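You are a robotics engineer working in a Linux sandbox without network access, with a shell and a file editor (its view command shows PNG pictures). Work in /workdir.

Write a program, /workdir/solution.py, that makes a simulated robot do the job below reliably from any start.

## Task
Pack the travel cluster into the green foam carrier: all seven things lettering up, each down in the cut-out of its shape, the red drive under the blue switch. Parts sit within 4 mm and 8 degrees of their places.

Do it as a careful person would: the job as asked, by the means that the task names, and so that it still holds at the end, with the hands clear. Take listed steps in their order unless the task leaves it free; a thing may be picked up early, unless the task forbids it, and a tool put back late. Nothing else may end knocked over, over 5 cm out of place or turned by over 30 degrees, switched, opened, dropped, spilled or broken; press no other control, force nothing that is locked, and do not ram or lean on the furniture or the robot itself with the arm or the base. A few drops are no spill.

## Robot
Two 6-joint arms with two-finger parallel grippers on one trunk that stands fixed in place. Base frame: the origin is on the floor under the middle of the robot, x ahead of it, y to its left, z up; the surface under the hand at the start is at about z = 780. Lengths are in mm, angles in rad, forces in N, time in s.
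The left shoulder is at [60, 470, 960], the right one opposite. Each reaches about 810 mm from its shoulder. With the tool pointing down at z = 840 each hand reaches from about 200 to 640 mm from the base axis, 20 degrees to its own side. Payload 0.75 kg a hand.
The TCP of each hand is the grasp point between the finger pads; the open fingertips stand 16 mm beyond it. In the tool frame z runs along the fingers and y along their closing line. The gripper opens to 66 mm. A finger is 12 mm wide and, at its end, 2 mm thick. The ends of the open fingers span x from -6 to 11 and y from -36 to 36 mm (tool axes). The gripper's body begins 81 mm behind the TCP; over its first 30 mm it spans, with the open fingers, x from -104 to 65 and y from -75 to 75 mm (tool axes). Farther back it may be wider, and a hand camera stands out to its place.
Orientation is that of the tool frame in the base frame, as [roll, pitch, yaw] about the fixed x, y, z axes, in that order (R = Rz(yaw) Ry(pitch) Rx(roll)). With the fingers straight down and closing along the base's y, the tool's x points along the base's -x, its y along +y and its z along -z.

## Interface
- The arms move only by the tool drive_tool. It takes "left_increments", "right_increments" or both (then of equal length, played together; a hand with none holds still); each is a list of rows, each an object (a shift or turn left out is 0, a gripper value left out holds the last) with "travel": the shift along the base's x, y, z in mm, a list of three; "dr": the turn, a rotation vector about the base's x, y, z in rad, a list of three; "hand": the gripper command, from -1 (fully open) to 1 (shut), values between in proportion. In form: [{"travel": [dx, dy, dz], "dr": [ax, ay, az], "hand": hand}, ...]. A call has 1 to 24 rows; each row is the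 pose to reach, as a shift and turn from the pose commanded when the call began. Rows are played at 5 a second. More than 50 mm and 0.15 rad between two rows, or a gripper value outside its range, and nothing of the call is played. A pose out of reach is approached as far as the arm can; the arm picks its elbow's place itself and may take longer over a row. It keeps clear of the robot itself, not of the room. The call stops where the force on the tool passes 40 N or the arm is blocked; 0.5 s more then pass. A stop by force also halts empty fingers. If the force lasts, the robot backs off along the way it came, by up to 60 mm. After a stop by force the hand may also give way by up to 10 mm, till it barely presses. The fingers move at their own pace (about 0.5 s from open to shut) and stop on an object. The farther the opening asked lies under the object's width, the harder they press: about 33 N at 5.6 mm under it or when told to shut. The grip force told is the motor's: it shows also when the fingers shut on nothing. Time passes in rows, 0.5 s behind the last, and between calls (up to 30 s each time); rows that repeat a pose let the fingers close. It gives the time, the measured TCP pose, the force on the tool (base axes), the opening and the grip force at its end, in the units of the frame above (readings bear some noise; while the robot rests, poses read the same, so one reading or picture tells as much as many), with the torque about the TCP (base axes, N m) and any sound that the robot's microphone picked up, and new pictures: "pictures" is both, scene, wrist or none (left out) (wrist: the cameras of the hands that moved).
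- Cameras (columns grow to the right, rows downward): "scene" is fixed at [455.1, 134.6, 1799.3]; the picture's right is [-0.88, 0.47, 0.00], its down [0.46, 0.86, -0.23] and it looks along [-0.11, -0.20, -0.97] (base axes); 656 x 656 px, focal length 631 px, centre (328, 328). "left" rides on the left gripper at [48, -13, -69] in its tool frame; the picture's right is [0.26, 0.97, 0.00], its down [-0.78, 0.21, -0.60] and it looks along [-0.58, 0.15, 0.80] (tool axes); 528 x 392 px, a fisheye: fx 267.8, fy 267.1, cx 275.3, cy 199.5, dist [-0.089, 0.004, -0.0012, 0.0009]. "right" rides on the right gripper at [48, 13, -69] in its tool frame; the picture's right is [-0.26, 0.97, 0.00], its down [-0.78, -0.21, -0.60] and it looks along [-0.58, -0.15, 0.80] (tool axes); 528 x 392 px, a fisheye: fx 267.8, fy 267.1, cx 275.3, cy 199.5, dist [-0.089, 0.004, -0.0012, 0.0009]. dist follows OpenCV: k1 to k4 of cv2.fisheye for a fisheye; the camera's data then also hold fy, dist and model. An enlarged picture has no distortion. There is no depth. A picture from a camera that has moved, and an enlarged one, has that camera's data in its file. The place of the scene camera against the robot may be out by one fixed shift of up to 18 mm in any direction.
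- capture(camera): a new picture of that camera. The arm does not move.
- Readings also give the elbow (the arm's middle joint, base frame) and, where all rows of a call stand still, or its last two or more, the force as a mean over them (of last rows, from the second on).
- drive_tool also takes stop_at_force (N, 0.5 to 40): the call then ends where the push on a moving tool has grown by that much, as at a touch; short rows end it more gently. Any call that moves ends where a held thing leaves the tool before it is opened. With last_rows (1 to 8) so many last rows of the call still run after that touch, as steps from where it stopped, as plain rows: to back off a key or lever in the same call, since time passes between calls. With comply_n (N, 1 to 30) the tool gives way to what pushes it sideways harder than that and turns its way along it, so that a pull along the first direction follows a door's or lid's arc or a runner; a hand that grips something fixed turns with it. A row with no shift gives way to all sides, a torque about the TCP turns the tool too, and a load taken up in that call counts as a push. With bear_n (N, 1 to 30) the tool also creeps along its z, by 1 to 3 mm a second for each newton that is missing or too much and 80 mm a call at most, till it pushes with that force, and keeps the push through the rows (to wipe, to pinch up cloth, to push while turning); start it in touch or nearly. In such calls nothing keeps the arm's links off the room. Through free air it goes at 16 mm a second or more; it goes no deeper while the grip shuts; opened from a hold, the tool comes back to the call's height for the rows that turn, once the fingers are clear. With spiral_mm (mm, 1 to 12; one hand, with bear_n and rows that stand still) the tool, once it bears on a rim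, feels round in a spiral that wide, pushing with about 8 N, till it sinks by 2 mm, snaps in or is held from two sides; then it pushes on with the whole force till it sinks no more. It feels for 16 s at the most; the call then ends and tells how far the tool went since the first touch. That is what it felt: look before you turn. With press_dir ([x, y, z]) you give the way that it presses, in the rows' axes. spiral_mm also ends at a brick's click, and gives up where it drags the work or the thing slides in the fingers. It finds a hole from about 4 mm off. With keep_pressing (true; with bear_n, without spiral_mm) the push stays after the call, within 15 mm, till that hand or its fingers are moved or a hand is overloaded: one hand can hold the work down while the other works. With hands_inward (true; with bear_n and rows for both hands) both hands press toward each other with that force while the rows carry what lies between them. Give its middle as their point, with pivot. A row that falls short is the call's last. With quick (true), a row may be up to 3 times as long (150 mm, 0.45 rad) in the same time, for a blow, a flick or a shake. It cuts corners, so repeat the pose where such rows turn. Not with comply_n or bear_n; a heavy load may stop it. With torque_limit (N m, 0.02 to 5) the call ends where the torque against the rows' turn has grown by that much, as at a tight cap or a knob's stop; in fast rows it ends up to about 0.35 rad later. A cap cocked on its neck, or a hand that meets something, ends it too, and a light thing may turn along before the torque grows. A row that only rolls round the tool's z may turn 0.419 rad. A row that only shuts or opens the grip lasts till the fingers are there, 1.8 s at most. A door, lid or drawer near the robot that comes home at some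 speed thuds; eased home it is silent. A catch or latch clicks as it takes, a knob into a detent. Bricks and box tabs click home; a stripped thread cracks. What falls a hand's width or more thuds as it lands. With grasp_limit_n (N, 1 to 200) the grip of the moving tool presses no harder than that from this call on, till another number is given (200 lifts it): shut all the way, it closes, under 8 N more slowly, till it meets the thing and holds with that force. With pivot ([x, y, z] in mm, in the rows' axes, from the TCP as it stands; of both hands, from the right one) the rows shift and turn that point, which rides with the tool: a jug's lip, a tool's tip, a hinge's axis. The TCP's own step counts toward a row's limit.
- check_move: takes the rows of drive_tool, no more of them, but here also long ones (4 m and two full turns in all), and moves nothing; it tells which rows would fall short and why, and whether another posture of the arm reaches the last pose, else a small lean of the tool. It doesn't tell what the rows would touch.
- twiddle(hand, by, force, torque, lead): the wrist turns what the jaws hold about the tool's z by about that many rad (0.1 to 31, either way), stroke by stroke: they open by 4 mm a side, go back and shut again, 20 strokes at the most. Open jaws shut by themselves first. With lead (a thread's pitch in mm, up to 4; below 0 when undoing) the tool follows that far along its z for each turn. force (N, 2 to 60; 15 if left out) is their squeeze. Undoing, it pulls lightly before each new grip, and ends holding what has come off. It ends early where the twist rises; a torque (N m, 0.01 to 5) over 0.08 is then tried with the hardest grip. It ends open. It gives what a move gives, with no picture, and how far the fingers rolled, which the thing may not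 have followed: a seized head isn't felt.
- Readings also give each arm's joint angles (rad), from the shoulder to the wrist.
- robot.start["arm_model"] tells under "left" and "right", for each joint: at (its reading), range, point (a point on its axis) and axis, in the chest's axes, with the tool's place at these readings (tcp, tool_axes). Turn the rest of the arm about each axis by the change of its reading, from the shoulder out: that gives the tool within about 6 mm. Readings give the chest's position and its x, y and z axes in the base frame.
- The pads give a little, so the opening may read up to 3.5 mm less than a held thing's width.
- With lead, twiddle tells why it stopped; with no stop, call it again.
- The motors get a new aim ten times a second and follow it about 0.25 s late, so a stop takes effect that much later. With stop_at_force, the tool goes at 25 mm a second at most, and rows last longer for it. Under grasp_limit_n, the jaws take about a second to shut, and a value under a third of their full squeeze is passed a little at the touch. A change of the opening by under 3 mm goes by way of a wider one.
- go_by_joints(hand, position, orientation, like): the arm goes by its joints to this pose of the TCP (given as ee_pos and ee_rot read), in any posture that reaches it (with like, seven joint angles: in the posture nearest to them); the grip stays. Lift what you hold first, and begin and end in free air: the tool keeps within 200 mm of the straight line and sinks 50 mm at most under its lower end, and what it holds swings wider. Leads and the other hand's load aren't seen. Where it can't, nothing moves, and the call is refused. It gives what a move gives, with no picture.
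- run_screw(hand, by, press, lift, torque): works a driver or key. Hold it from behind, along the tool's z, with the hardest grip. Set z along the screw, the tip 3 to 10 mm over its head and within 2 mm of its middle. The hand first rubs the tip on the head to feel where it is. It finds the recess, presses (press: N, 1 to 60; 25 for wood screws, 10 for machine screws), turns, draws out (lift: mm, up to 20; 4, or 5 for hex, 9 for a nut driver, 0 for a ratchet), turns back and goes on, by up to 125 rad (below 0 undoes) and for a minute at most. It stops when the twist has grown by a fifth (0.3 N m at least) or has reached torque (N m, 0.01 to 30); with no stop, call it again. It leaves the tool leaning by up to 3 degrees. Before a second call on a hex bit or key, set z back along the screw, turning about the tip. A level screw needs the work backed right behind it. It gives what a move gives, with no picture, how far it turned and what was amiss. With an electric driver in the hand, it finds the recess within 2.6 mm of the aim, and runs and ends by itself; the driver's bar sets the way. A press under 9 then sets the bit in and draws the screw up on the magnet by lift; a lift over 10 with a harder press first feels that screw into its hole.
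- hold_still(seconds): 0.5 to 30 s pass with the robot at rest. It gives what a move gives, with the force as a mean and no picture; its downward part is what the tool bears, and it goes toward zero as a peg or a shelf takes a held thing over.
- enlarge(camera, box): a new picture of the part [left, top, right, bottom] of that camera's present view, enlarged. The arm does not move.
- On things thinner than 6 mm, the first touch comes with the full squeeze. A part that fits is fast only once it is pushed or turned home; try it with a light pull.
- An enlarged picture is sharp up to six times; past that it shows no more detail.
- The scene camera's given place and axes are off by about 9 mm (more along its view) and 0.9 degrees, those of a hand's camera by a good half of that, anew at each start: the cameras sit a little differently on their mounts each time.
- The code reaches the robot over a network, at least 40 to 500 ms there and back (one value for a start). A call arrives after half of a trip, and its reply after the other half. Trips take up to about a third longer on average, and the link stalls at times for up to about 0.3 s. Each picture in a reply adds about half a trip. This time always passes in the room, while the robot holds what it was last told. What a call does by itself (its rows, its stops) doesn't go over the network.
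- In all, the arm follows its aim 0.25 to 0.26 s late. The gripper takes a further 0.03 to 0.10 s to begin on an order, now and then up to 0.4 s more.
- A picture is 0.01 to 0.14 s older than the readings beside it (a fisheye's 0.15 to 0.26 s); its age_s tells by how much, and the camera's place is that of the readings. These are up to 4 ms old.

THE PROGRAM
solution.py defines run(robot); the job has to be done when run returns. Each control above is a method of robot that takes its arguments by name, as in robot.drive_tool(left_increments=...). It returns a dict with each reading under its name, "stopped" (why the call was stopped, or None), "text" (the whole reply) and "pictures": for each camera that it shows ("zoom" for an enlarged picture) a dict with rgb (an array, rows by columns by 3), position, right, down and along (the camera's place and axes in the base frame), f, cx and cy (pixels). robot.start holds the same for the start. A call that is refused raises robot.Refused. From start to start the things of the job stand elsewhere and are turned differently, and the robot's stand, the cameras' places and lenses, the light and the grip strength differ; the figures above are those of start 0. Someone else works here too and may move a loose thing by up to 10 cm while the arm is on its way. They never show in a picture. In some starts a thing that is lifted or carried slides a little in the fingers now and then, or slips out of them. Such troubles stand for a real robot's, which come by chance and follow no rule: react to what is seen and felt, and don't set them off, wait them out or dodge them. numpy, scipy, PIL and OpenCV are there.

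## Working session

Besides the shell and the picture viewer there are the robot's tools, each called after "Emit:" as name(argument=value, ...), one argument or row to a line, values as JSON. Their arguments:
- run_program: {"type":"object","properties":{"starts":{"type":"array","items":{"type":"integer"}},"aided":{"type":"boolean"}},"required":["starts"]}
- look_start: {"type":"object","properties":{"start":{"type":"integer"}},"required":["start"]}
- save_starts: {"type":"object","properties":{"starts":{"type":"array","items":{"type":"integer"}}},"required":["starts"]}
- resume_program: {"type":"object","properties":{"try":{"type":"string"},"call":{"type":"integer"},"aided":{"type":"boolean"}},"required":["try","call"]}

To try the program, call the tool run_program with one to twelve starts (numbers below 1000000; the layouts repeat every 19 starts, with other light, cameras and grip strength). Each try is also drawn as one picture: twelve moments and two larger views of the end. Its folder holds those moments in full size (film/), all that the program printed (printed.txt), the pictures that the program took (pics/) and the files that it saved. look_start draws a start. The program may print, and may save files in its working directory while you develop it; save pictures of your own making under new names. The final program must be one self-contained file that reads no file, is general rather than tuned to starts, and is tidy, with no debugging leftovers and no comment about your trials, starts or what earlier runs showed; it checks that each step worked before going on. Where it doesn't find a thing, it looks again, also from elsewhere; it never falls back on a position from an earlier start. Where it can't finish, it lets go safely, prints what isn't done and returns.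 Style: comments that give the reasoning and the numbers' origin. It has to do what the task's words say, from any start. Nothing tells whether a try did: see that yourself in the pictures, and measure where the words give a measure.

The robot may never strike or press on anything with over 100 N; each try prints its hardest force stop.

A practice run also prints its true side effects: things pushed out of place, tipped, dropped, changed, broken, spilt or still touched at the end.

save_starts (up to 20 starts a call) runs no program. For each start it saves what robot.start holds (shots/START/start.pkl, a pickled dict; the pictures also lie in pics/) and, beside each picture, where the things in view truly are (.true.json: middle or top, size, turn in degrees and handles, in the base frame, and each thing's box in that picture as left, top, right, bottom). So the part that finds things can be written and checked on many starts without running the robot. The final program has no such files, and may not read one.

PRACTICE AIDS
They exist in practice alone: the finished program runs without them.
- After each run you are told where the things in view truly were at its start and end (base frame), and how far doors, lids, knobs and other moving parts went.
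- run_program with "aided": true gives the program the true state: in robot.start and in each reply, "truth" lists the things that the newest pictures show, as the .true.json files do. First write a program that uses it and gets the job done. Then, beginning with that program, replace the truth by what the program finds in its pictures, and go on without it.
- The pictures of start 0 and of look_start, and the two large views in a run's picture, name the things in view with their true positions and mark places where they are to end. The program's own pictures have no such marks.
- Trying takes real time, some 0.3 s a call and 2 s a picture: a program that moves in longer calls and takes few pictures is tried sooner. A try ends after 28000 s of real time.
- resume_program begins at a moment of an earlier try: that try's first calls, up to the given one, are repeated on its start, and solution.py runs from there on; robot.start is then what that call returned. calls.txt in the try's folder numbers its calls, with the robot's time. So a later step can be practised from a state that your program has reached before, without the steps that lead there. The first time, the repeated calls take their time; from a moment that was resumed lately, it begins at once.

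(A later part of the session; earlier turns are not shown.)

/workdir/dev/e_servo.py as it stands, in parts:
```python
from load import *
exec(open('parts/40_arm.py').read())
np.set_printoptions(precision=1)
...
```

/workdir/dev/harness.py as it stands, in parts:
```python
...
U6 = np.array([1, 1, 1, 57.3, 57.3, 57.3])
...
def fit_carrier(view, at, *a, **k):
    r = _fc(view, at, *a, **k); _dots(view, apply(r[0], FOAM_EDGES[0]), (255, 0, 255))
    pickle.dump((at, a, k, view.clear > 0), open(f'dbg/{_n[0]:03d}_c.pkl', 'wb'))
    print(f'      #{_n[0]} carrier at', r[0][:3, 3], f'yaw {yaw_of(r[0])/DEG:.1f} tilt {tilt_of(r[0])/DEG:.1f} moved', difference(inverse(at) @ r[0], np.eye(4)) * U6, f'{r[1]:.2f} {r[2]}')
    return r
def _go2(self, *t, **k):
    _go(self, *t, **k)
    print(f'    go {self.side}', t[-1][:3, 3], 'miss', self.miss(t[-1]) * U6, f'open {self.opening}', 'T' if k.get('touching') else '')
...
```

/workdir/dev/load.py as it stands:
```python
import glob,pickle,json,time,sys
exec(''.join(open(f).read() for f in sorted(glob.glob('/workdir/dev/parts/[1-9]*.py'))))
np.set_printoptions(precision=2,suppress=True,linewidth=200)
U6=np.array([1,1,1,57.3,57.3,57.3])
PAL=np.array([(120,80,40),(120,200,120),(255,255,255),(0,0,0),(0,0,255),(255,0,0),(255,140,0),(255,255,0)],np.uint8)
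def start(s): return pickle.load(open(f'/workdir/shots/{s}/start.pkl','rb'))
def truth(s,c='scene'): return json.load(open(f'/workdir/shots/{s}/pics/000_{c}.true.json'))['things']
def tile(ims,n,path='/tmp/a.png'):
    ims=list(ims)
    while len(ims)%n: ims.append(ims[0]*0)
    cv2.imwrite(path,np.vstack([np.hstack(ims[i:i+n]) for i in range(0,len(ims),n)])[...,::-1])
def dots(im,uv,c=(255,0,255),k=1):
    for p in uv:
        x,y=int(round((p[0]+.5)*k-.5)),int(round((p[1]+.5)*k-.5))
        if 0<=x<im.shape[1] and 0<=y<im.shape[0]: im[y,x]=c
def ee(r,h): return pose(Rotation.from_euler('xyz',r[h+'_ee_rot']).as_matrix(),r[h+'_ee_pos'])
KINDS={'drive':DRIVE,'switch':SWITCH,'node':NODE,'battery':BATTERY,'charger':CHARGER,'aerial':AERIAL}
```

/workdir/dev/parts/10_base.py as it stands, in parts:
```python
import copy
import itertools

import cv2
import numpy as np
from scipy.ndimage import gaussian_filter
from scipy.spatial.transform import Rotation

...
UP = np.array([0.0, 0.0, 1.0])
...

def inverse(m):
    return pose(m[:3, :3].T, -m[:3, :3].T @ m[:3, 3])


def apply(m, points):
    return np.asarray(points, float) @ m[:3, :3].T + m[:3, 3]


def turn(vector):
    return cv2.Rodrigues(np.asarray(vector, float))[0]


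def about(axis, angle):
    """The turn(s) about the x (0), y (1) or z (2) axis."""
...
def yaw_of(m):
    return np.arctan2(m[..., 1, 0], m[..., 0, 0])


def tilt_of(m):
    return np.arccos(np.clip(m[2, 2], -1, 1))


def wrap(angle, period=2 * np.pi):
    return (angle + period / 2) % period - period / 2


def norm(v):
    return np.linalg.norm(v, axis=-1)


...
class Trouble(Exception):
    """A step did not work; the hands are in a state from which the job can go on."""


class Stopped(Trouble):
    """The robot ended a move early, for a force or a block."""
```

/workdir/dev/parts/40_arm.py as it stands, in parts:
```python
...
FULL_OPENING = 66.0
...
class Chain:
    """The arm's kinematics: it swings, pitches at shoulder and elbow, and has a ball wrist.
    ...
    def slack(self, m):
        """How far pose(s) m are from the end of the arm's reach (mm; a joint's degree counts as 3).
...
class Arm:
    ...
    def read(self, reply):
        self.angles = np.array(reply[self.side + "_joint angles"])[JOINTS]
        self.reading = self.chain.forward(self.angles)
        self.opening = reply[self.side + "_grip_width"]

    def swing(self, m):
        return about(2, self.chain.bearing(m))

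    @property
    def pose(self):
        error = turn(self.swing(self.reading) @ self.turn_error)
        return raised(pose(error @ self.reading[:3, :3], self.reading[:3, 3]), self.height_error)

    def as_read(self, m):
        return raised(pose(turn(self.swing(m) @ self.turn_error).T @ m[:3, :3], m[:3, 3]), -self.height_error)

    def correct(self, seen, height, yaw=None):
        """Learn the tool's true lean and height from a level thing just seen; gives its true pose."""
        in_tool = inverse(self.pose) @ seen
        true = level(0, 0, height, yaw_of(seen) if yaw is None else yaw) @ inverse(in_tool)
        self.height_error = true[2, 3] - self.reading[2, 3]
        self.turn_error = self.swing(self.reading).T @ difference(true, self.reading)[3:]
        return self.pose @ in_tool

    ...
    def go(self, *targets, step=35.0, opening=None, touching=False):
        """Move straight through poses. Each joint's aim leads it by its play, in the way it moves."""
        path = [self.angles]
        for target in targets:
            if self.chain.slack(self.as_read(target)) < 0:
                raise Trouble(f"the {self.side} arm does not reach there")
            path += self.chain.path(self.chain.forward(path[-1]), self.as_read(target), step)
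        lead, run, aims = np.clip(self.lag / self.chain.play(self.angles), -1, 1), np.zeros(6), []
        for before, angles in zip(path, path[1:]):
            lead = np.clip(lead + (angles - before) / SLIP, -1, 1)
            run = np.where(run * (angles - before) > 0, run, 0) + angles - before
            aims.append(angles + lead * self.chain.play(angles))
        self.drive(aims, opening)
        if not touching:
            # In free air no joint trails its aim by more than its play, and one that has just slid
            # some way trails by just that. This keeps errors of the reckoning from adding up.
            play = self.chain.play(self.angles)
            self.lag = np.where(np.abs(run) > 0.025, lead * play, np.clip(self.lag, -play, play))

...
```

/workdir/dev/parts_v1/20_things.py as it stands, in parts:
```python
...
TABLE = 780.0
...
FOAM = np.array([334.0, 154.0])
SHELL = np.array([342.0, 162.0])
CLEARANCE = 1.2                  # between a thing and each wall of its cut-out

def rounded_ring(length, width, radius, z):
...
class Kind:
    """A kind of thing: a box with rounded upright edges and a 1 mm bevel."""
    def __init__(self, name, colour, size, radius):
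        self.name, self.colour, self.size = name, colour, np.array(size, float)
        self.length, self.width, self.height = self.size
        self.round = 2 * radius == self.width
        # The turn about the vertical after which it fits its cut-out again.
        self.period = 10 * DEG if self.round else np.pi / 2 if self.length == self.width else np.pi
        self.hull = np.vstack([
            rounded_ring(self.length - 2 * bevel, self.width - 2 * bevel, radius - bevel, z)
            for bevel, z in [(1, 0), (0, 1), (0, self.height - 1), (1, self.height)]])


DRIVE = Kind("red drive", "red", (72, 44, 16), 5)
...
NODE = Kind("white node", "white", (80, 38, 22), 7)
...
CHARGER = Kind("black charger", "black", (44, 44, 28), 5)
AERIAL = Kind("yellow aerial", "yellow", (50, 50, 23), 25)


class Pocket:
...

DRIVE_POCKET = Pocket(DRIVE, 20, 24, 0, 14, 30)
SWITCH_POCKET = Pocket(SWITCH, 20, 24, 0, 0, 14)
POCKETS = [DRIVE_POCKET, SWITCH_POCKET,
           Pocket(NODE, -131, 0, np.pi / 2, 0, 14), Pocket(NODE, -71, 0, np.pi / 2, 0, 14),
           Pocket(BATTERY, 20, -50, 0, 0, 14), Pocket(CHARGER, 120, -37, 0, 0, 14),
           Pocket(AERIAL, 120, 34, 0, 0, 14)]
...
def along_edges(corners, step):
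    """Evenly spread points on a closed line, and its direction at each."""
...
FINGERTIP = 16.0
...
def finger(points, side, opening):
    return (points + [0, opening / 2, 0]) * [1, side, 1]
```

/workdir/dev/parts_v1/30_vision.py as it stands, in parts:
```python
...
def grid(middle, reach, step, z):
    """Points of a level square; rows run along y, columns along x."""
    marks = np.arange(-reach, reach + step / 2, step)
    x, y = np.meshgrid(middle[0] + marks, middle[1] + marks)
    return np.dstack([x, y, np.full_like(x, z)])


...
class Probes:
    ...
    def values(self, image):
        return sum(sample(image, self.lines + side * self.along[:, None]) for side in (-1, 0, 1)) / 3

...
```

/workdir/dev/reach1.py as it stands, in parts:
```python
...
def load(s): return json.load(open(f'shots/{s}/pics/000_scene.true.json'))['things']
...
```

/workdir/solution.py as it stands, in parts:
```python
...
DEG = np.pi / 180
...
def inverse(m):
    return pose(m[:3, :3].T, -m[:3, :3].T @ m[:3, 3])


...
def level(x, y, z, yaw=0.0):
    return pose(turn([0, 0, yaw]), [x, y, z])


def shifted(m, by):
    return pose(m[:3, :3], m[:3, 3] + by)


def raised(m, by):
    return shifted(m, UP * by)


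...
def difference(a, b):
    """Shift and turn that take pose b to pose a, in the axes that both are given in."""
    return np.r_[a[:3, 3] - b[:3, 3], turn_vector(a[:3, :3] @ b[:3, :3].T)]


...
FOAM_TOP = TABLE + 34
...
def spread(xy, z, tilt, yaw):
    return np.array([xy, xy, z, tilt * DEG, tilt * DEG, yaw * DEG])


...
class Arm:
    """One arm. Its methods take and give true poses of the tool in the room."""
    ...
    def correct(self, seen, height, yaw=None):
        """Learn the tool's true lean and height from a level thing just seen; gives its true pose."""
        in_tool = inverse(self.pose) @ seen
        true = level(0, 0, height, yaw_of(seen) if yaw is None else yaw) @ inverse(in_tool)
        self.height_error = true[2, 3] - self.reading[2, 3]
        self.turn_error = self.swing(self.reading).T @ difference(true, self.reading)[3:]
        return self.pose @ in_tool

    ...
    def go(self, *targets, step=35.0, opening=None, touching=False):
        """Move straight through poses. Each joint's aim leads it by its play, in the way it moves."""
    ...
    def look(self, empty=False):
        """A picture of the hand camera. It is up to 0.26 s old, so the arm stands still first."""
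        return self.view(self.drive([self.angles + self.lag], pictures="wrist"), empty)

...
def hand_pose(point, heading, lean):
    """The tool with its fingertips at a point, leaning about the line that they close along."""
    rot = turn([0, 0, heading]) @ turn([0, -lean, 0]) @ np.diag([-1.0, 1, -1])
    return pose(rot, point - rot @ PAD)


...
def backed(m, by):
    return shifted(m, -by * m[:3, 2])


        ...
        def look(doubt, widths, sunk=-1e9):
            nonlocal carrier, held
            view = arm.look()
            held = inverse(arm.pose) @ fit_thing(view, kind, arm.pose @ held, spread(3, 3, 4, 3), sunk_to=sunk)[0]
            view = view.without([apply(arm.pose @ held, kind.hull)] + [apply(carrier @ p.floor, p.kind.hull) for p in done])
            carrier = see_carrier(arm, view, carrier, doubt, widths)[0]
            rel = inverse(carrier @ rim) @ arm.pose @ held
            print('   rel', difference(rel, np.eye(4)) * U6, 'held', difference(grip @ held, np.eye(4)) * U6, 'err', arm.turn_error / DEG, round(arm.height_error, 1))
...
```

```bash
cd /workdir/dev; cat > t_drag.py <<'E'
def run(robot):
    arms = {h: Arm(robot, h) for h in ('left', 'right')}
    def true():
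        c = [t for t in robot.capture(camera='scene')['truth'] if 'carrier' in t['name']][0]
        return level(*c['centre'][:2], FOAM_TOP + c['centre'][2] - 797, c['yaw'] * DEG)
    for h, sg in (('left', 1), ('right', -1)): arms[h].go(hand_pose(np.array([220, 520 * sg, 1100]), 0, 0))
    arm = arms['left']
    for hx, hy, head, w, lean in [(-161, 0, 90, 20, 0), (52, 67, 0, 28, -10), (120, 70.6, 0, 21, -20)]:
        carrier = true()
        grip = max((hand_pose(np.array([hx, hy, -8.0]), (head + a) * DEG, lean * DEG) for a in (0, 180)), key=lambda g: arm.chain.slack(carrier @ g))
        arm.go(raised(backed(carrier @ grip, 60), 40), backed(carrier @ grip, 60), opening=w + 16)
        carrier = arm.correct(fit_carrier(arm.look(empty=True), carrier, spread(10, 8, 3, 6), (32, 24, 16, 12, 8, 5, 3, 2))[0], FOAM_TOP)
        arm.go(backed(carrier @ grip, 22), step=12)
        carrier = arm.correct(fit_carrier(arm.look(empty=True), carrier, spread(3, 3, 1, 1), (12, 8, 5, 3, 2))[0], FOAM_TOP)
        arm.go(carrier @ grip, step=8)
        arm.grip(0); print('opening', arm.opening)
        grip = inverse(carrier) @ arm.pose
        t0 = true()
        for dx, dy, da in [(-30, 40, 0), (0, 0, 0), (0, 0, 15), (0, 0, 0)]:
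            goal = shifted(carrier @ level(0, 0, 0, da * DEG), [dx, dy, 0])
            try: arm.go(goal @ grip, step=8, touching=True)
            except Trouble as e: print(e)
            r = robot.hold_still(seconds=0.5)
            print('>>>', (hx, hy), (dx, dy, da), 'true move', difference(true(), t0) * U6, r['left_wrist_force'], r['left_torque'], r['left_grip_width'])
        arm.grip(w + 12)
        arm.go(backed(arm.pose, 40), step=12); arm.go(raised(arm.pose, 40))
E
sed -i 's/^def _go2(self, \*t, \*\*k):/def _go2(self, *t, **k):/' harness.py; cat parts/[1-5]*.py harness.py t_drag.py > ../solution.py
```

```text
(no output)
```

Emit:
run_program(
  starts=[0],
  aided=true,
)

```text
start 0: the program ran to its end; ended at 85 s after 71 calls; force stops 0; side effects: none; picture: runs/014_start0/film.png
truly, at the start (base frame, mm): green foam carrier middle [469.0, 111.0, 797.0], turned -2.0 degrees; red pocket drive middle [340.0, -190.0, 788.0], turned -48.0 degrees; blue pocket switch middle [460.0, 279.0, 791.0], turned -14.0 degrees; white slim node middle [304.0, 297.0, 791.0], turned 165.0 degrees; white slim node middle [500.0, -141.0, 791.0], turned -161.0 degrees; orange battery middle [467.0, -384.0, 792.0], turned -35.0 degrees; black charger middle [337.0, -331.0, 794.0], turned -118.0 degrees; yellow puck aerial middle [398.0, -53.0, 791.0], turned 153.0 degrees; foam wedge middle [556.0, -313.0, 789.0], turned -90.0 degrees; router lead usb plug middle [715.0, -140.0, 784.0], turned 37.0 degrees
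truly, at the end (base frame, mm): green foam carrier middle [473.0, 125.0, 797.0], turned 6.0 degrees; red pocket drive middle [340.0, -190.0, 788.0], turned -48.0 degrees; blue pocket switch middle [459.0, 281.0, 791.0], turned -12.0 degrees; white slim node middle [304.0, 297.0, 791.0], turned 165.0 degrees; white slim node middle [500.0, -141.0, 791.0], turned -161.0 degrees; orange battery middle [467.0, -384.0, 792.0], turned -35.0 degrees; black charger middle [337.0, -331.0, 794.0], turned -118.0 degrees; yellow puck aerial middle [398.0, -53.0, 791.0], turned 153.0 degrees; power bank middle [825.0, 80.0, 788.0], turned -90.0 degrees; charge level button middle [830.0, 80.0, 798.0], slid to -0.0 (shut 0.0, open 1.0); router lead usb plug middle [715.0, -140.0, 784.0], turned 37.0 degrees
truly, parts that move: charge level button slides from 0 (shut) to 1 (open) mm: -0 at the start, -0 to -0 on the way, -0 at the end
0.1  0.1] open 43.8 
      #4 carrier at [468.  117.5 814. ] yaw 1.0 tilt 0.0 moved [-0.2  0.1  0.   0.   0.  -0. ] 0.97 339
    go left [511.9 185.3 821. ] miss [ 0.4 -1.4  1.6 -0.3 -0.3 -0.1] open 43.8 
opening 27.5
    go left [481.9 226.3 819.5] miss [-2.  -0.1  0.1  0.5 -0.  -1.7] open 27.5 T
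>>> (52, 67) (-30, 40, 0) true move [-24.  39.   0.   0.   0.   3.] [13.4, -10.1, -8.1] [0.04, 0.34, 0.24] 27.5
    go left [511.9 186.3 819.5] miss [-1.1 -8.3  0.1 -0.4 -0.3  0.6] open 27.5 T
>>> (52, 67) (0, 0, 0) true move [ 1.  9.  0.  0.  0. -1.] [-15.0, 13.3, 3.0] [-0.31, -0.19, -0.32] 27.5
    go left [492.6 195.3 819.5] miss [-1.4 -2.5  1.  -0.9  0.   3. ] open 27.5 T
>>> (52, 67) (0, 0, 15) true move [-3.  5.  0.  0.  0. 12.] [13.1, -7.8, -8.9] [-0.05, 0.16, -0.46] 27.5
    go left [511.9 186.3 819.5] miss [ 0.6 -4.3  0.5  0.1 -0.1 -2.6] open 27.5 T
>>> (52, 67) (0, 0, 0) true move [4. 2. 0. 0. 0. 4.] [-15.1, 9.0, 3.2] [0.15, -0.45, 0.32] 27.5
    go left [505.5 188.7 859.2] miss [-2.7 -1.  -1.   0.1  0.  -0.3] open 39.4 
    go left [508.3 189.7 900.3] miss [-2.7  3.2 -2.   0.3  0.4  0.3] open 39.4 
    go left [554.6 200.2 876. ] miss [ 1.8 -0.5 -0.2  0.4  0.  -0.2] open 36.5 
      #5 carrier at [471.5 118.9 816.1] yaw 4.5 tilt 0.3 moved [ 0.2 -3.1  2.1 -0.3 -0.1 -0.5] 0.94 321
    go left [568.6 197.6 840.3] miss [ 0.6 -2.   2.3 -0.2 -0.2  0.1] open 36.5 
      #6 carrier at [471.2 119.6 814. ] yaw 4.6 tilt 0.1 moved [-0.2  0.4 -0.  -0.   0.1  0.1] 0.92 226
    go left [575.8 198.8 819.6] miss [ 0.9 -0.3  0.  -0.2 -0.1  0.3] open 36.5 
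opening 22.3
    go left [545.7 238.9 820.1] miss [-1.6  3.  -0.3  0.7  0.3 -1.7] open 22.0 T
>>> (120, 70.6) (-30, 40, 0) true move [-26.  32.   0.   0.   0.   3.] [16.0, -10.6, -8.2] [0.24, 0.21, 0.54] 22.0
    go left [575.7 198.9 820.1] miss [-0.  -2.3 -0.9 -1.1 -0.2  2. ] open 21.8 T
>>> (120, 70.6) (0, 0, 0) true move [-5.  7.  0.  0.  0. -3.] [-17.9, 11.4, 5.7] [-0.1, -0.24, -0.54] 21.8
    go left [551.6 223.2 820.1] miss [-2.2 -0.7 -0.6 -2.2  0.2  3.8] open 22.3 T
>>> (120, 70.6) (0, 0, 15) true move [-11.  12.   0.   0.   0.   8.] [15.1, -8.2, -7.2] [0.05, 0.05, -0.62] 22.3
    go left [575.7 198.9 820.1] miss [-0.7 -3.3  0.2 -0.4  0.  -0.5] open 21.8 T
>>> (120, 70.6) (0, 0, 0) true move [2. 2. 0. 0. 0. 1.] [-17.5, 10.6, 5.7] [0.35, -0.04, 0.11] 21.8
    go left [563.5 201.4 857.8] miss [-3.8  1.4 -1.3 -0.   0.6 -0. ] open 32.8 
    go left [567.1 200.1 899. ] miss [ 1.4  0.4  1.6 -0.1 -0.5  0.3] open 32.8
```

```bash
cd /workdir; head -22 runs/014_start0/printed.txt
```

```text
    go left [ 224.2  520.  1116. ] miss [-0.8  0.5 -3.5  0.9  0.2  0.1] open 66.1 
    go right [ 224.2 -520.  1116. ] miss [ 0.5 -0.4 -4.9 -0.9 -0.   0.2] open 66.1 
    go left [308.  112.4 882. ] miss [ 1.2 -1.9  4.2 -0.5 -0.5  0.3] open 36.0 
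      #1 carrier at [470.6 111.2 817.1] yaw -2.0 tilt 1.6 moved [ 1.6  0.2  3.1  0.8 -1.4  0.1] 0.93 302
    go left [308.  111.6 844. ] miss [ 0.5  0.   0.5  0.2 -0.2 -0.1] open 36.0 
      #2 carrier at [469.3 109.6 814.8] yaw -2.0 tilt 0.2 moved [ 0.3 -0.7  0.8 -0.2  0.1 -0.1] 0.91 219
    go left [308.3 111.1 822. ] miss [ 0.5 -0.6  0.  -0.  -0.1  0.1] open 36.0 
opening 19.7
    go left [278.2 151.8 821.1] miss [-1.2  0.2 -0.  -0.3  0.4  2. ] open 19.7 T
>>> (-161, 0) (-30, 40, 0) true move [-29.  31.   0.   0.   0.  -3.] [9.7, -11.0, -4.7] [0.15, 0.41, -0.29] 19.7
    go left [308.2 111.8 821.1] miss [ 6.1 -3.8  0.6 -1.1 -0.7 -1.2] open 19.7 T
>>> (-161, 0) (0, 0, 0) true move [-6.  8.  0.  0.  0.  2.] [-12.6, 14.6, 8.4] [-0.19, -0.45, 0.1] 19.7
    go left [313.1  70.1 821.1] miss [ 5.5 -3.7  1.7 -1.2 -0.1  3.3] open 19.7 T
>>> (-161, 0) (0, 0, 15) true move [-2. -8.  0.  0.  0. 11.] [-9.5, 14.7, 8.7] [0.05, -0.21, -0.57] 19.7
    go left [308.2 111.8 821.1] miss [ 1.9  1.2  1.1  0.1 -0.1 -2.5] open 19.7 T
>>> (-161, 0) (0, 0, 0) true move [-2.  8.  0.  0.  0.  3.] [4.3, -9.0, -5.7] [-0.13, -0.13, 0.43] 19.7
    go left [306.9 111.7 860.8] miss [ 0.7 -1.7  2.5 -0.4 -0.2 -0.1] open 31.6 
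    go left [306.2 113.3 898.3] miss [-1.   0.9  0.6  0.   0.1  0.2] open 31.6 
    go left [500.5 186.6 880.1] miss [ 1.4  1.6  1.9 -0.2 -2.4  0.1] open 43.8 
      #3 carrier at [468.4 117.3 814.8] yaw 1.0 tilt 0.3 moved [ 1.4 -1.8  0.8 -0.1 -0.2  0. ] 0.98 381
    go left [508.2 185.1 842.7] miss [ 0.3 -2.4 -0.3  0.1  0.1  0.1] open 43.8 
      #4 carrier at [468.  117.5 814. ] yaw 1.0 tilt 0.0 moved [-0.2  0.1  0.   0.   0.  -0. ] 0.97 339
```

```bash
cd /workdir/dev; python3 - <<'E'
s=open('parts/10_base.py').read()
s=s.replace('''def inverse(m):
    return pose(m[:3, :3].T, -m[:3, :3].T @ m[:3, 3])


def apply(m, points):
    return np.asarray(points, float) @ m[:3, :3].T + m[:3, 3]
''','''def inverse(m):
    return np.linalg.inv(m)


def apply(m, points):
    """Points given in the frame(s) m, in the frame that m is given in."""
    place = m[:3, 3] if m.ndim == 2 else m[..., None, :3, 3]
    return np.asarray(points, float) @ np.swapaxes(m[..., :3, :3], -1, -2) + place
''')
s=s.replace('''from scipy.spatial.transform''','''from scipy.spatial import ConvexHull, cKDTree
from scipy.spatial.transform''').replace('import itertools\n','import itertools\nfrom collections import Counter, namedtuple\n')
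s=s.replace('''    """A step did not work; the hands are in a state from which the job can go on."""
\n\n\n''','''    """A step did not work."""\n\n\n''')
open('parts/10_base.py','w').write(s)
s=open('parts/20_things.py').read()
s=s.replace('''        self.round = 2 * radius == self.width
        # The turn about the vertical after which it fits its cut-out again.
        self.period = 10 * DEG if self.round else np.pi / 2 if self.length == self.width else np.pi
''','''        self.radius, self.round = radius, 2 * radius == self.width
        # The turn about the vertical after which it fits its cut-out again.
        self.period = np.pi / 8 if self.round else np.pi / 2 if self.length == self.width else np.pi
        self.like_turns = pose(about(2, np.arange(0, 2 * np.pi - 0.01, self.period)), 0)
''')
s=s.replace('''AERIAL = Kind("yellow aerial", "yellow", (50, 50, 23), 25)
''','''AERIAL = Kind("yellow aerial", "yellow", (50, 50, 23), 25)
CARRIER = Kind("carrier", "foam", (342, 162, FOAM_TOP - TABLE), 2)
''').replace('SHELL = np.array([342.0, 162.0])\n','')
s=s.replace('0, 14, 30)','0, 13, 29)').replace('0, 14)','0, 13)')
open('parts/20_things.py','w').write(s)
s=open('parts/40_arm.py').read()
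s=s.replace('''    @property
    def pose(self):
        error = turn(self.swing(self.reading) @ self.turn_error)
        return raised(pose(error @ self.reading[:3, :3], self.reading[:3, 3]), self.height_error)

    def as_read(self, m):
        return raised(pose(turn(self.swing(m) @ self.turn_error).T @ m[:3, :3], m[:3, 3]), -self.height_error)
''','''    def corrected(self, m, way):
        error = self.swing(m) @ turn(way * self.turn_error) @ np.swapaxes(self.swing(m), -1, -2)
        return raised(pose(error @ m[..., :3, :3], m[..., :3, 3]), way * self.height_error)

    @property
    def pose(self):
        return self.corrected(self.reading, 1)

    def as_read(self, m):
        return self.corrected(m, -1)

    def slack(self, m):
        return self.chain.slack(self.as_read(m))
''').replace('if self.chain.slack(self.as_read(target)) < 0:','if self.slack(target) < 0:')
open('parts/40_arm.py','w').write(s)
E
cat > parts/50_hand.py <<'E'


# ---------------------------------------------------------------- the hand's poses and its room

PAD = np.array([4.2, 0, FINGERTIP])    # the middle between the fingertips, in the tool frame
# The fingers' outer side from the tips up (z, thickness, least x, greatest x), and the front of the
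# gripper's body as the robot's description gives it.
FINGER_PROFILE = [(16, 2, -1, 9), (11, 4, -3, 10), (6, 7, -4, 11), (0, 10, -7, 12), (-8, 14, -10, 14),
                  (-12, 24, -11, 15), (-24, 30, -14, 17), (-40, 33, -20, 20), (-55, 36, -26, 22)]
FINGER_SKIN = np.array([(x, y, z) for z, thick, *xs in FINGER_PROFILE for x in xs for y in (0, thick)])
BODY = np.array([(x, y, -81) for x in (-104, -80, -55, 65) for y in np.linspace(-75, 75, 9)])


def hand_points(opening):
    return np.vstack([finger(FINGER_SKIN, side, opening) for side in (-1, 1)] + [BODY])


def hand_pose(point, heading, lean):
    """The tool with its fingertips at a point, leaning about the line that they close along.

    With a lean below 0 the wrist goes the way that the camera faces, and the camera comes to look
    from straight above; the other way it soon sees too little of what lies under the hand."""
    rot = about(2, heading) @ about(1, -lean) @ np.diag([-1.0, 1, -1])
    return pose(rot, point - rot @ PAD)


def backed(m, by):
    return shifted(m, -by * m[..., :3, 2])


def pinch(top, depth, heading, lean):
    """The tool round the middle of a top face, the 10 mm wide tips reaching `depth` under it."""
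    return backed(hand_pose(top, heading, lean), -(depth - 5 * abs(np.sin(lean))) / np.cos(lean))


def grip_on(kind, lean, skew=0.0):
    """The tool in a thing's frame. The cut-outs leave no finger room, so only what stays above
    them is held: 10 mm, or 8 mm of the drive, which goes in under the foam's top."""
    return pinch(UP * kind.height, 8 if kind is DRIVE else 10, skew, lean)


def opening_for(width, skew=0.0):
    return FULL_OPENING if skew else min(width + 16, FULL_OPENING)


def hook_tilts(kind):
    """The slopes along and across a thing that put the far ends of its edges 8 mm higher."""
    return np.array([0, 18 * DEG]) if kind.round else np.minimum(8 / kind.size[:2], 16 * DEG)


def low_corners(kind):
    return np.array([(0, 1), (0, -1)] if kind.round else [(1, 1), (1, -1), (-1, 1), (-1, -1)])


def hooked(kind, corner, inset, depth, share):
    """A thing over its cut-out with one lower corner `depth` down in it and `inset` off the walls.

    The arms stop about 2 mm off their aim, more than the clearance. Tilted (share 1), the corner
    enters although the rest still overhangs, and the walls then lead the thing to its place."""
    half, rise = kind.size[:2] / 2, hook_tilts(kind) * share
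    rot = turn([-corner[1] * rise[1], corner[0] * rise[0], 0])
    return pose(rot, np.r_[corner * (half + CLEARANCE - inset), -depth] - rot @ np.r_[corner * half, 0])


def upright(kind, seen):
    """A seen pose set level about its top's middle."""
    return level(*(apply(seen, UP * kind.height) - UP * kind.height), yaw_of(seen))


def gap_to(points, kind, at):
    """How far each set of points (..., n, 3) stays beside or above a level thing at pose(s) `at`."""
    local = apply(inverse(at), points)
    beside = norm(np.maximum(np.abs(local[..., :2]) - kind.size[:2] / 2 + kind.radius, 0)) - kind.radius
    return np.maximum(beside, local[..., 2] - kind.height).min(-1, initial=99)


def footprint(kind):
    return along_edges(rounded_ring(kind.length, kind.width, kind.radius, 0), 10.0)[0]
E
cat > parts/60_plan.py <<'E'


# ---------------------------------------------------------------- choosing the next step
# Much of the carrier and some things lie beyond the reach of an upright hand. So a hand may lean,
# a thing may be set down for the other hand, and the carrier may be drawn nearer. Each way has a
# cost that stands for its risk; a step that costs NEVER or more cannot be made.

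NEVER = 100.0
SET_DOWN_COST, DRAG_COST = 6.0, 6.0
STEEPEST = 33 * DEG     # at this lean the gripper's body is only 22 mm higher than the fingertips
# (lean, skew). With a skew the fingers meet a thing's sides at a slant, which reaches farther.
STANCES = np.array([(0, 0), (-10, 0), (10, 0), (-20, 0), (-26, 0), (-33, 0),
                    (-33, 16), (-33, -16), (-33, 32), (-33, -32)]) * DEG
STANCE_COSTS = (np.abs(STANCES).sum(1) / (14 * DEG)) ** 2
CLUTTER_TOP = TABLE + 25

Piece = namedtuple("Piece", "kind pose")
Grip = namedtuple("Grip", "arm tool opening width name")     # tool: in the frame of what is taken
Carry = namedtuple("Carry", "piece grip pocket spot")        # into the pocket, or else to the spot
Drag = namedtuple("Drag", "grip goal")


class Layout:
    """What lies where, as far as it is known."""

    def __init__(self):
        self.carrier, self.loose, self.packed = None, [], []
        self.clutter = np.zeros((0, 3))     # points of the table that other things cover
        self.table = None

    def note_table(self):
        """The table's edge looks like the floor, but all between the things is surely table."""
        points = np.vstack([apply(at, footprint(kind)) for kind, at in self.pieces()])
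        self.table = ConvexHull(points[:, :2]).equations

    def overhang(self, points):
        return (points[..., :2] @ self.table[:, :2].T + self.table[:, 2]).max((-1, -2))

    def packed_pieces(self, carrier):
        return [Piece(pocket.kind, carrier @ pocket.floor) for pocket in self.packed]

    def pieces(self, but=None):
        return ([piece for piece in self.loose if piece is not but] + self.packed_pieces(self.carrier)
                + [Piece(CARRIER, raised(self.carrier, -CARRIER.height))])

    def on_carrier(self, at):
        return gap_to(at[None, :3, 3] * [1, 1, 0], CARRIER, self.carrier) < 0

    def clutter_gap(self, points):
        beside = cKDTree(self.clutter[:, :2]).query(points[..., :2], distance_upper_bound=99)[0]
        return np.maximum(beside, points[..., 2] - CLUTTER_TOP).min(-1)


def reach_cost(arm, tools):
    """14 mm of reach are kept for what the scene camera errs, also 60 mm higher, on the way there."""
    slack = arm.slack(raised(tools, 60))
    return np.maximum(35 - slack, 0) / 8 + (slack < 14) * (NEVER + (14 - slack) / 4)


def room_cost(points, pieces):
    gap = np.min([gap_to(points, *piece) for piece in pieces] + [np.full(points.shape[:-2], 99)], 0)
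    return np.maximum(12 - gap, 0) / 1.5 + (gap < 2) * NEVER


class Planner:
    def __init__(self, arms, layout):
        self.arms, self.layout = arms, layout
        self.setbacks = Counter()     # by a grip's name; each makes that grip dearer

    def grip_costs(self, kind, poses, pieces=None):
        """The costs of holding a thing at these poses, by [pose, arm, stance, like turn]."""
        grips = kind.like_turns @ np.array([grip_on(kind, *stance) for stance in STANCES])[:, None]
        tools = poses[:, None, None] @ grips
        costs = np.stack([reach_cost(arm, tools) for arm in self.arms], 1)
        if pieces is not None:
            for stance, (_, skew) in enumerate(STANCES):
                some = costs[:, :, stance].min(1) < NEVER
                points = apply(tools[:, stance][some], hand_points(opening_for(kind.width, skew)))
                extra = np.zeros(some.shape)
                # A shadow may pass for clutter, so that alone forbids nothing.
                extra[some] = room_cost(points, pieces) + 2 * np.maximum(12 - self.layout.clutter_gap(points), 0)
                costs[:, :, stance] += extra[:, None]
        return costs

    def stance_costs(self, kind):
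        return STANCE_COSTS + [[5 * self.setbacks[kind, arm.side, stance] for stance in range(len(STANCES))]
                               for arm in self.arms]

    def pick_costs(self, piece):
        pieces = self.layout.pieces(but=piece)
        if self.layout.on_carrier(piece.pose):
            pieces = pieces[:-1]      # the fingertips then stop at the foam's top
        return self.grip_costs(piece.kind, piece.pose[None], pieces)[0] + self.stance_costs(piece.kind)[..., None]

    def place_costs(self, pocket, carriers):
        fit = (STANCES[:, 1] == 0) & (hook_tilts(pocket.kind)[0] - STANCES[:, 0] <= STEEPEST)
        return self.grip_costs(pocket.kind, carriers @ pocket.rim).min(-1) + 10 * NEVER * ~fit

    def grip(self, kind, costs):
        """The cheapest grip of costs by [arm, stance, like turn]."""
        arm, stance, like = np.unravel_index(np.argmin(costs), costs.shape)
        return Grip(self.arms[arm], kind.like_turns[like] @ grip_on(kind, *STANCES[stance]),
                    opening_for(kind.width, STANCES[stance, 1]), kind.width, (kind, self.arms[arm].side, stance))

    def handles(self):
        """Grips for dragging: on the outer wall beside an empty cut-out, or on a packed thing."""
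        layout, pinches = self.layout, []
        for pocket in POCKETS[1:]:
            if pocket in layout.packed:
                pinches += [(pocket.floor @ like, pocket.kind.height, pocket.kind.width, pocket)
                            for like in pocket.kind.like_turns]
                continue
            middle, half = pocket.rim[:2, 3], np.abs(pocket.rim[:2, :2]) @ pocket.size / 2
            for axis, way in itertools.product((0, 1), (-1, 1)):
                wall = CARRIER.size[axis] / 2 - way * middle[axis] - half[axis]
                if wall < 42:
                    place = middle + np.eye(2)[axis] * way * (half[axis] + wall / 2)
                    place[0] += 30 * (pocket is SWITCH_POCKET)     # beside the notch
                    pinches += [(level(*place, 0, (axis + like) * np.pi / 2), 0, wall, pocket) for like in (1, 3)]
        loose = [Piece(kind, inverse(layout.carrier) @ at) for kind, at in layout.loose]
        for (at, top, width, pocket), stance in itertools.product(pinches, range(6)):
            tool = at @ pinch(UP * top, 8, 0, STANCES[stance, 0])
            others = [piece for other, piece in zip(layout.packed, layout.packed_pieces(np.eye(4)))
                      if other is not pocket and other is not DRIVE_POCKET]
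            cost = STANCE_COSTS[stance] / 2 + room_cost(apply(tool, hand_points(opening_for(width))), others + loose)
            for arm in self.arms:
                grip = Grip(arm, tool, opening_for(width), width, (pocket, arm.side))
                whole = cost + reach_cost(arm, layout.carrier @ tool) + 5 * self.setbacks[grip.name] + (top > 0)
                if whole < NEVER:
                    yield whole, grip

    def drags(self, shifts):
        """For shifts (x, y, yaw) of the carrier: its ways, their costs and the grips for them."""
        layout, shares = self.layout, np.linspace(0, 1, 6)[:, None]
        steps = shifts[:, None] * shares
        ways = pose(about(2, yaw_of(layout.carrier) + steps[..., 2]), layout.carrier[:3, 3] + steps * [1, 1, 0])
        costs, grips = np.full(len(ways), np.inf), np.full(len(ways), None)
        # The carrier trails the hand by up to 10 mm and 4 degrees, so it keeps 25 mm off the clutter.
        gaps = gap_to(layout.clutter, CARRIER, ways)
        free = gaps.min(1) >= np.minimum(25, gaps[:, 0] - 2)
        free &= layout.overhang(apply(ways[:, -1], rounded_ring(*FOAM, 0, 0)[::5])) < 40
        for cost, grip in sorted(self.handles(), key=lambda handle: handle[0])[:24]:
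            new = np.full(len(ways), np.inf)
            new[free] = cost + reach_cost(grip.arm, ways[free][:, [2, 4, 5]] @ grip.tool).max(1)
            for better in np.flatnonzero((new < costs) & (new < NEVER)):
                costs[better], grips[better] = new[better], grip
        return ways, costs, grips

    def spots(self, kind, keep_off):
        """Free poses on the table for a thing."""
        yaws = [0.0] if kind.round else np.arange(0, kind.period - 0.01, np.pi / 8)
        points = grid((450, 0), 560, 16, TABLE).reshape(-1, 3)
        points = points[self.layout.overhang(points[:, None]) < -10]
        poses = pose(about(2, np.repeat(yaws, len(points))), np.tile(points, (len(yaws), 1)))
        for least, gap in ([(-2, lambda outline: -self.layout.overhang(outline)), (20, self.layout.clutter_gap)]
                           + [(20, lambda outline, other=other: gap_to(outline, *other)) for other in keep_off]):
            poses = poses[gap(apply(poses, footprint(kind))) > least]
        return poses

    def relay(self, piece, pocket, picks, places, swept):
        """The step that sets a thing down where a hand can go on with it, off the carrier's way."""
        kind = piece.kind
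        pieces = self.layout.pieces(but=piece) + [Piece(CARRIER, raised(at, -CARRIER.height)) for at in swept]
        spots = self.spots(kind, pieces)
        for near in (None, pieces):     # first by reach alone, then the best of those with the hand's room
            holds = self.grip_costs(kind, spots, near).min(-1)
            costs = ((holds + picks.min(-1)).min((1, 2)) + (holds + places + self.stance_costs(kind)).min((1, 2))
                     + norm(spots[:, :2, 3] - piece.pose[:2, 3]) / 200)
            order = np.argsort(costs)[:150]
            spots, holds, costs = spots[order], holds[order], costs[order]
        if len(spots) and costs[0] < NEVER:
            return Carry(piece, self.grip(kind, picks + holds[0][..., None]), None, spots[0])

    def next_step(self):
        """The first step of the cheapest plan that packs some things, drags once and packs the rest."""
        layout = self.layout
        marks = np.arange(-160, 161, 20)
        shifts = np.array([(0, 0, 0)] + list(itertools.product(marks[:11], marks, np.arange(-45, 46, 15) * DEG)))
        ways, totals, grips = self.drags(shifts)
        totals += DRAG_COST + norm(shifts * [1, 1, 120]) / 25
        totals[0] = 0
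        ways, grips, totals = (values[np.isfinite(totals)] for values in (ways, grips, totals))
        carriers = ways[:, -1]

        # A thing can change hands only where the carrier leaves room in the reach of both.
        shared = self.spots(NODE, [])
        shared = shared[self.grip_costs(NODE, shared)[:, :, :4].min((2, 3)).max(1) < NEVER][::3]
        room = gap_to(apply(shared, footprint(NODE)[::3]), CARRIER, carriers[:, None]).max(1, initial=0) > 25

        picks = [self.pick_costs(piece) for piece in layout.loose]
        places = {pocket: self.place_costs(pocket, carriers) for pocket in POCKETS if pocket not in layout.packed}
        options = {}
        for (number, piece), pocket in itertools.product(enumerate(layout.loose), places):
            if piece.kind is pocket.kind:
                pick = picks[number].min(-1)
                direct = (pick + places[pocket]).min((1, 2))
                onward = (places[pocket] + self.stance_costs(piece.kind)).min(2)
                relayed = (pick.min(1)[:, None] + onward[:, None] + NEVER * ~room[:, None, None] * (1 - np.eye(2)))
                relayed = relayed.min((1, 2)) + SET_DOWN_COST * (1 + self.setbacks[piece.kind] / 2)
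                gaps = gap_to(apply(piece.pose, footprint(piece.kind)), CARRIER, ways)
                in_way = gaps.min(1) < np.minimum(30, gaps[:, 0] - 2)
                after = np.where(in_way, relayed + 1, np.minimum(direct, relayed))
                options[number, pocket] = after[0], after, in_way, direct[0] <= relayed[0]

        def early(pairs, way):
            """Which pairs are packed before the drag(s). The switch has to wait for the drive."""
            first = {pair: options[pair][0] < np.minimum(options[pair][1][way] + 1.5, NEVER) for pair in pairs}
            drive = [first[pair] for pair in pairs if pair[1] is DRIVE_POCKET] + [DRIVE_POCKET in layout.packed]
            return {pair: first[pair] & (drive[0] | (pair[1] is not SWITCH_POCKET)) for pair in pairs}

        # The two nodes may go into either cut-out.
        nodes = [pair for pair in options if pair[1].kind is NODE]
        count = min(len({number for number, _ in nodes}), len({pocket for _, pocket in nodes}))
        matches = [list(some) + [pair for pair in options if pair not in nodes]
                   for some in itertools.combinations(nodes, count) if len(set(sum(some, ()))) == 2 * count]
        sums = np.array([totals + sum(np.where(first, *options[pair][:2])
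                                      for pair, first in early(pairs, slice(None)).items()) for pairs in matches])
        for match, way in list(zip(*np.unravel_index(np.argsort(sums, None), sums.shape)))[:12]:
            first = early(matches[match], way)
            for pair in sorted(first, key=lambda pair: (not first[pair], options[pair][0] - 3 * (pair[1] is DRIVE_POCKET))):
                (number, pocket), (_, _, in_way, directly) = pair, options[pair]
                piece, step = layout.loose[number], None
                if first[pair] and (pocket is not SWITCH_POCKET or DRIVE_POCKET in layout.packed):
                    costs = picks[number] + places[pocket][0][..., None]
                    step = None if directly else self.relay(piece, pocket, picks[number], places[pocket][0], [])
                    if step is None and costs.min() < NEVER:
                        step = Carry(piece, self.grip(piece.kind, costs), pocket, None)
                if step is None and in_way[way]:
                    step = self.relay(piece, pocket, picks[number], places[pocket][way], ways[way][1:])
                if step:
                    return step
            if way and not any(options[pair][2][way] for pair in first):
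                return Drag(grips[way], carriers[way])
        return None

    def way_home(self, home):
        """The drag that brings the carrier nearest to a pose, or None."""
        whole = difference(home, self.layout.carrier)[[0, 1, 5]]
        ways, costs, grips = self.drags(np.array([whole * [a, a, b] for a in (1, 0.8, 0.6, 0.4) for b in (1, 0.5, 0)]))
        costs += norm(ways[:, -1, :2, 3] - home[:2, 3]) / 3 + np.abs(wrap(yaw_of(ways[:, -1]) - yaw_of(home))) / (2 * DEG)
        return Drag(grips[costs.argmin()], ways[costs.argmin(), -1]) if np.isfinite(costs.min()) else None
E
cat > e_plan.py <<'E'
exec(open('/workdir/dev/load.py').read())
class FA(Arm):
    def __init__(s,r,side,rng,err):
        s.side=side; s.chain=Chain(r['arm_model'][side],pose(np.transpose(r["chest axes"]), r["chest position"]))
        s.turn_error=rng.normal(size=3)*err*DEG; s.height_error=0
def sim(s,seed=0,err=0,jit=0,verbose=True):
    rng=np.random.default_rng(seed); r=start(s); T=truth(s%19); L=Layout(); cl=[]
    for t in T:
        if 'yaw' not in t: continue
        at=level(*t['centre'][:2],TABLE,t['yaw']*DEG)
        if 'carrier' in t['name']: L.carrier=raised(at,34)
        else:
            k=[v for k,v in KINDS.items() if k in t['name']]
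            if k: L.loose.append(Piece(k[0],at))
            else: cl.append(apply(at,along_edges(rounded_ring(*t['size'][:2],1,0),8)[0]))
    L.clutter=np.vstack(cl+[np.c_[np.full(60,715),np.linspace(-400,0,60),np.full(60,TABLE)]]); L.note_table(); home=L.carrier
    if jit:
        i=rng.integers(7); p=L.loose[i]
        for _ in range(100):
            a=rng.uniform(0,6.28); q=shifted(p.pose@level(0,0,0,rng.normal()*.4),rng.uniform(30,100)*np.array([np.cos(a),np.sin(a),0]))
            o=apply(q,footprint(p.kind))
            if L.overhang(o)<20 and min(gap_to(o,*x) for x in L.pieces(but=p))>12 and L.clutter_gap(o)>12: L.loose[i]=Piece(p.kind,q); break
    P=Planner([FA(r,h,rng,err) for h in('left','right')],L); out=[]; t0=time.time(); nd=nr=0
    for n in range(25):
        if len(L.packed)==7: break
        st=P.next_step()
        if st is None: out.append('STUCK '+str([p.kind.name for p in L.loose])); break
        if isinstance(st,Drag):
            d=difference(st.goal,L.carrier)*U6; out.append(f"DRAG{st.grip.arm.side[0]}({d[0]:.0f},{d[1]:.0f},{d[5]:.0f};{tilt_of(st.grip.tool@np.diag([1,-1,-1,1]))/DEG:.0f})"); nd+=1
            L.carrier=shifted(st.goal@level(0,0,0,rng.normal()*2*DEG*(err>0)),np.r_[rng.normal(size=2)*5*(err>0),0])
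        else:
            L.loose=[p for p in L.loose if p is not st.piece]; sn=STANCES[st.grip.name[2]]/DEG
            o=f"{st.piece.kind.name.split()[1][:2]}:{st.grip.arm.side[0]}{sn[0]:.0f}"+(f"/{sn[1]:.0f}" if sn[1] else '')
            if st.pocket: L.packed.append(st.pocket)
            else: L.loose.append(Piece(st.piece.kind,shifted(st.spot,np.r_[rng.normal(size=2)*4*(err>0),0]))); o+=f">({st.spot[0,3]:.0f},{st.spot[1,3]:.0f})"; P.setbacks[st.piece.kind]+=1; nr+=1
            out.append(o)
    d=difference(L.carrier,home)*U6
    if len(L.packed)==7 and (norm(d[:2])>40 or abs(d[5])>22):
        st=P.way_home(home)
        if st is None: out.append('NOHOME')
        else: d=difference(st.goal,home)*U6; out.append(f'home({norm(d[:2]):.0f},{d[5]:.0f})')
    print(s,'OK ' if len(L.packed)==7 else 'BAD',f'd{nd} r{nr} {time.time()-t0:.0f}s',' '.join(out) if verbose or len(L.packed)<7 else out[-1],flush=True)
if __name__=='__main__':
    a=sys.argv[1:]
    for s in eval(a[0]): sim(s,*[eval(x) for x in a[1:]])
E
export OMP_NUM_THREADS=1; (python3 e_plan.py "range(0,10)" > /tmp/p1 2>&1 & python3 e_plan.py "range(10,19)" > /tmp/p2 2>&1; wait); cat /tmp/p1 /tmp/p2
```

```text
0 OK  d1 r1 5s no:l0 ae:l-20 dr:r0>(322,-64) dr:l-10 sw:l0 no:r-26 DRAGl(-60,-100,-45;20) ba:r0 ch:r0 home(0,0)
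1 OK  d1 r1 7s no:l0 ba:l-20 no:r-26 ae:r-10>(434,-32) ae:l-20 DRAGl(-80,-140,-15;10) dr:r-10 sw:l-20 ch:r-20 home(0,0)
2 OK  d1 r3 8s no:l0 dr:r0>(306,-32) dr:l0 sw:l0 ba:r0>(354,-48) ba:l-10 DRAGl(-20,0,30;0) no:r-10 ch:l-20 ae:r-20>(370,-80) ae:l-20 home(0,0)
3 OK  d1 r1 6s no:l0 ba:r0 ae:r0 ch:r-33/-32>(546,-224) ch:r0 DRAGl(-20,20,15;0) dr:r-10 no:r-20 sw:l-20
4 OK  d1 r3 8s ae:l-10 DRAGl(-100,40,15;10) no:l-10 dr:r0>(354,-80) dr:l-20 sw:l0 no:r-26 ch:r-10>(338,32) ch:l0 ba:r0>(338,-64) ba:l-10 home(0,0)
5 OK  d1 r1 4s ae:r-10 ba:l-26 DRAGl(-60,-80,-30;0) dr:r0 no:r10 ch:r-20 sw:l-20 no:l-20>(290,-112) no:r10 home(0,0)
6 OK  d0 r2 6s dr:l0 no:l0 sw:l0 ba:l-10 no:l10 ch:r0>(338,-16) ch:l0 ae:r0>(306,-32) ae:l0
7 OK  d1 r4 9s no:l0 no:r-10>(354,0) no:l0 dr:r0>(386,-192) dr:r0>(386,-192) dr:r0>(386,-192) DRAGl(-80,-120,15;0) ba:r0 dr:r-20 ch:r-20 ae:r-26 sw:l-26 home(0,8)
8 OK  d1 r1 6s ba:r0>(338,-48) ba:l10 DRAGl(-40,20,30;0) ae:r0 no:l-10 ch:r-20 dr:r-26 sw:l0 no:l-26 home(0,0)
9 OK  d1 r1 5s no:r-10 no:l-10 dr:r0>(514,-320) DRAGr(-80,-80,-30;26) dr:r-10 ba:r0 ch:r0 ae:r-20 sw:l-26 home(0,-0)
10 OK  d1 r1 5s no:l0 ch:r-10 no:r-20>(386,-96) no:l-20 DRAGl(-20,-60,0;0) dr:r-20 sw:l0 ae:r0 ba:r-10 home(0,0)
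11 OK  d1 r1 6s no:r-10 DRAGr(-100,-40,-30;0) dr:r0 ba:r0 ch:r-10 ae:r-20 no:l-20 sw:l0>(370,96) sw:r-26 home(43,0)
12 OK  d1 r3 6s dr:l-26 sw:l-26 ch:r-10>(402,-16) ch:l-10 DRAGl(-60,20,45;10) no:l-20 ba:r10>(434,-64) ba:l-26 ae:r-33 no:r0>(402,-48) no:l-20 home(0,0)
13 BAD d19 r0 12s no:l0 ch:r0 dr:r-26 sw:l-10 ae:r-10 ba:r-10 DRAGl(0,0,0;0) DRAGl(0,0,0;0) DRAGl(0,0,0;0) DRAGl(0,0,0;0) DRAGl(0,0,0;0) DRAGl(0,0,0;0) DRAGl(0,0,0;0) DRAGl(0,0,0;0) DRAGl(0,0,0;0) DRAGl(0,0,0;0) DRAGl(0,0,0;0) DRAGl(0,0,0;0) DRAGl(0,0,0;0) DRAGl(0,0,0;0) DRAGl(0,0,0;0) DRAGl(0,0,0;0) DRAGl(0,0,0;0) DRAGl(0,0,0;0) DRAGl(0,0,0;0)
14 OK  d1 r2 6s DRAGl(-100,-120,45;10) dr:r0 ch:r0 ae:r0 ba:r-10 no:r-26 sw:l0>(402,48) sw:r-20 no:l0>(402,48) no:r-20 home(94,0)
15 OK  d1 r0 4s no:l0 ba:r0 ch:r0 ae:r0 DRAGl(-40,-20,15;0) dr:r0 no:r-10 sw:l-26 home(0,0)
16 OK  d1 r0 5s DRAGr(-140,-80,-30;0) dr:r0 no:r0 ba:r0 no:l0 ch:r-10 sw:l-20 ae:r-20 home(32,-0)
17 BAD d16 r3 12s dr:l-20 no:l0 sw:l-20 DRAGl(-60,120,45;0) ae:r0>(370,0) ae:l0 ba:r0>(370,-32) ba:l-10 ch:r0>(370,-32) ch:l-10 DRAGl(0,0,0;0) DRAGl(0,0,0;0) DRAGl(0,0,0;0) DRAGl(0,0,0;0) DRAGl(0,0,0;0) DRAGl(0,0,0;0) DRAGl(0,0,0;0) DRAGl(0,0,0;0) DRAGl(0,0,0;0) DRAGl(0,0,0;0) DRAGl(0,0,0;0) DRAGl(0,0,0;0) DRAGl(0,0,0;0) DRAGl(0,0,0;0) DRAGl(0,0,0;0)
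18 OK  d1 r0 5s dr:r-10 no:r0 ba:r0 DRAGr(-20,20,-30;0) no:l10 ch:r-10 ae:r-20 sw:l-26 home(0,-0)
```

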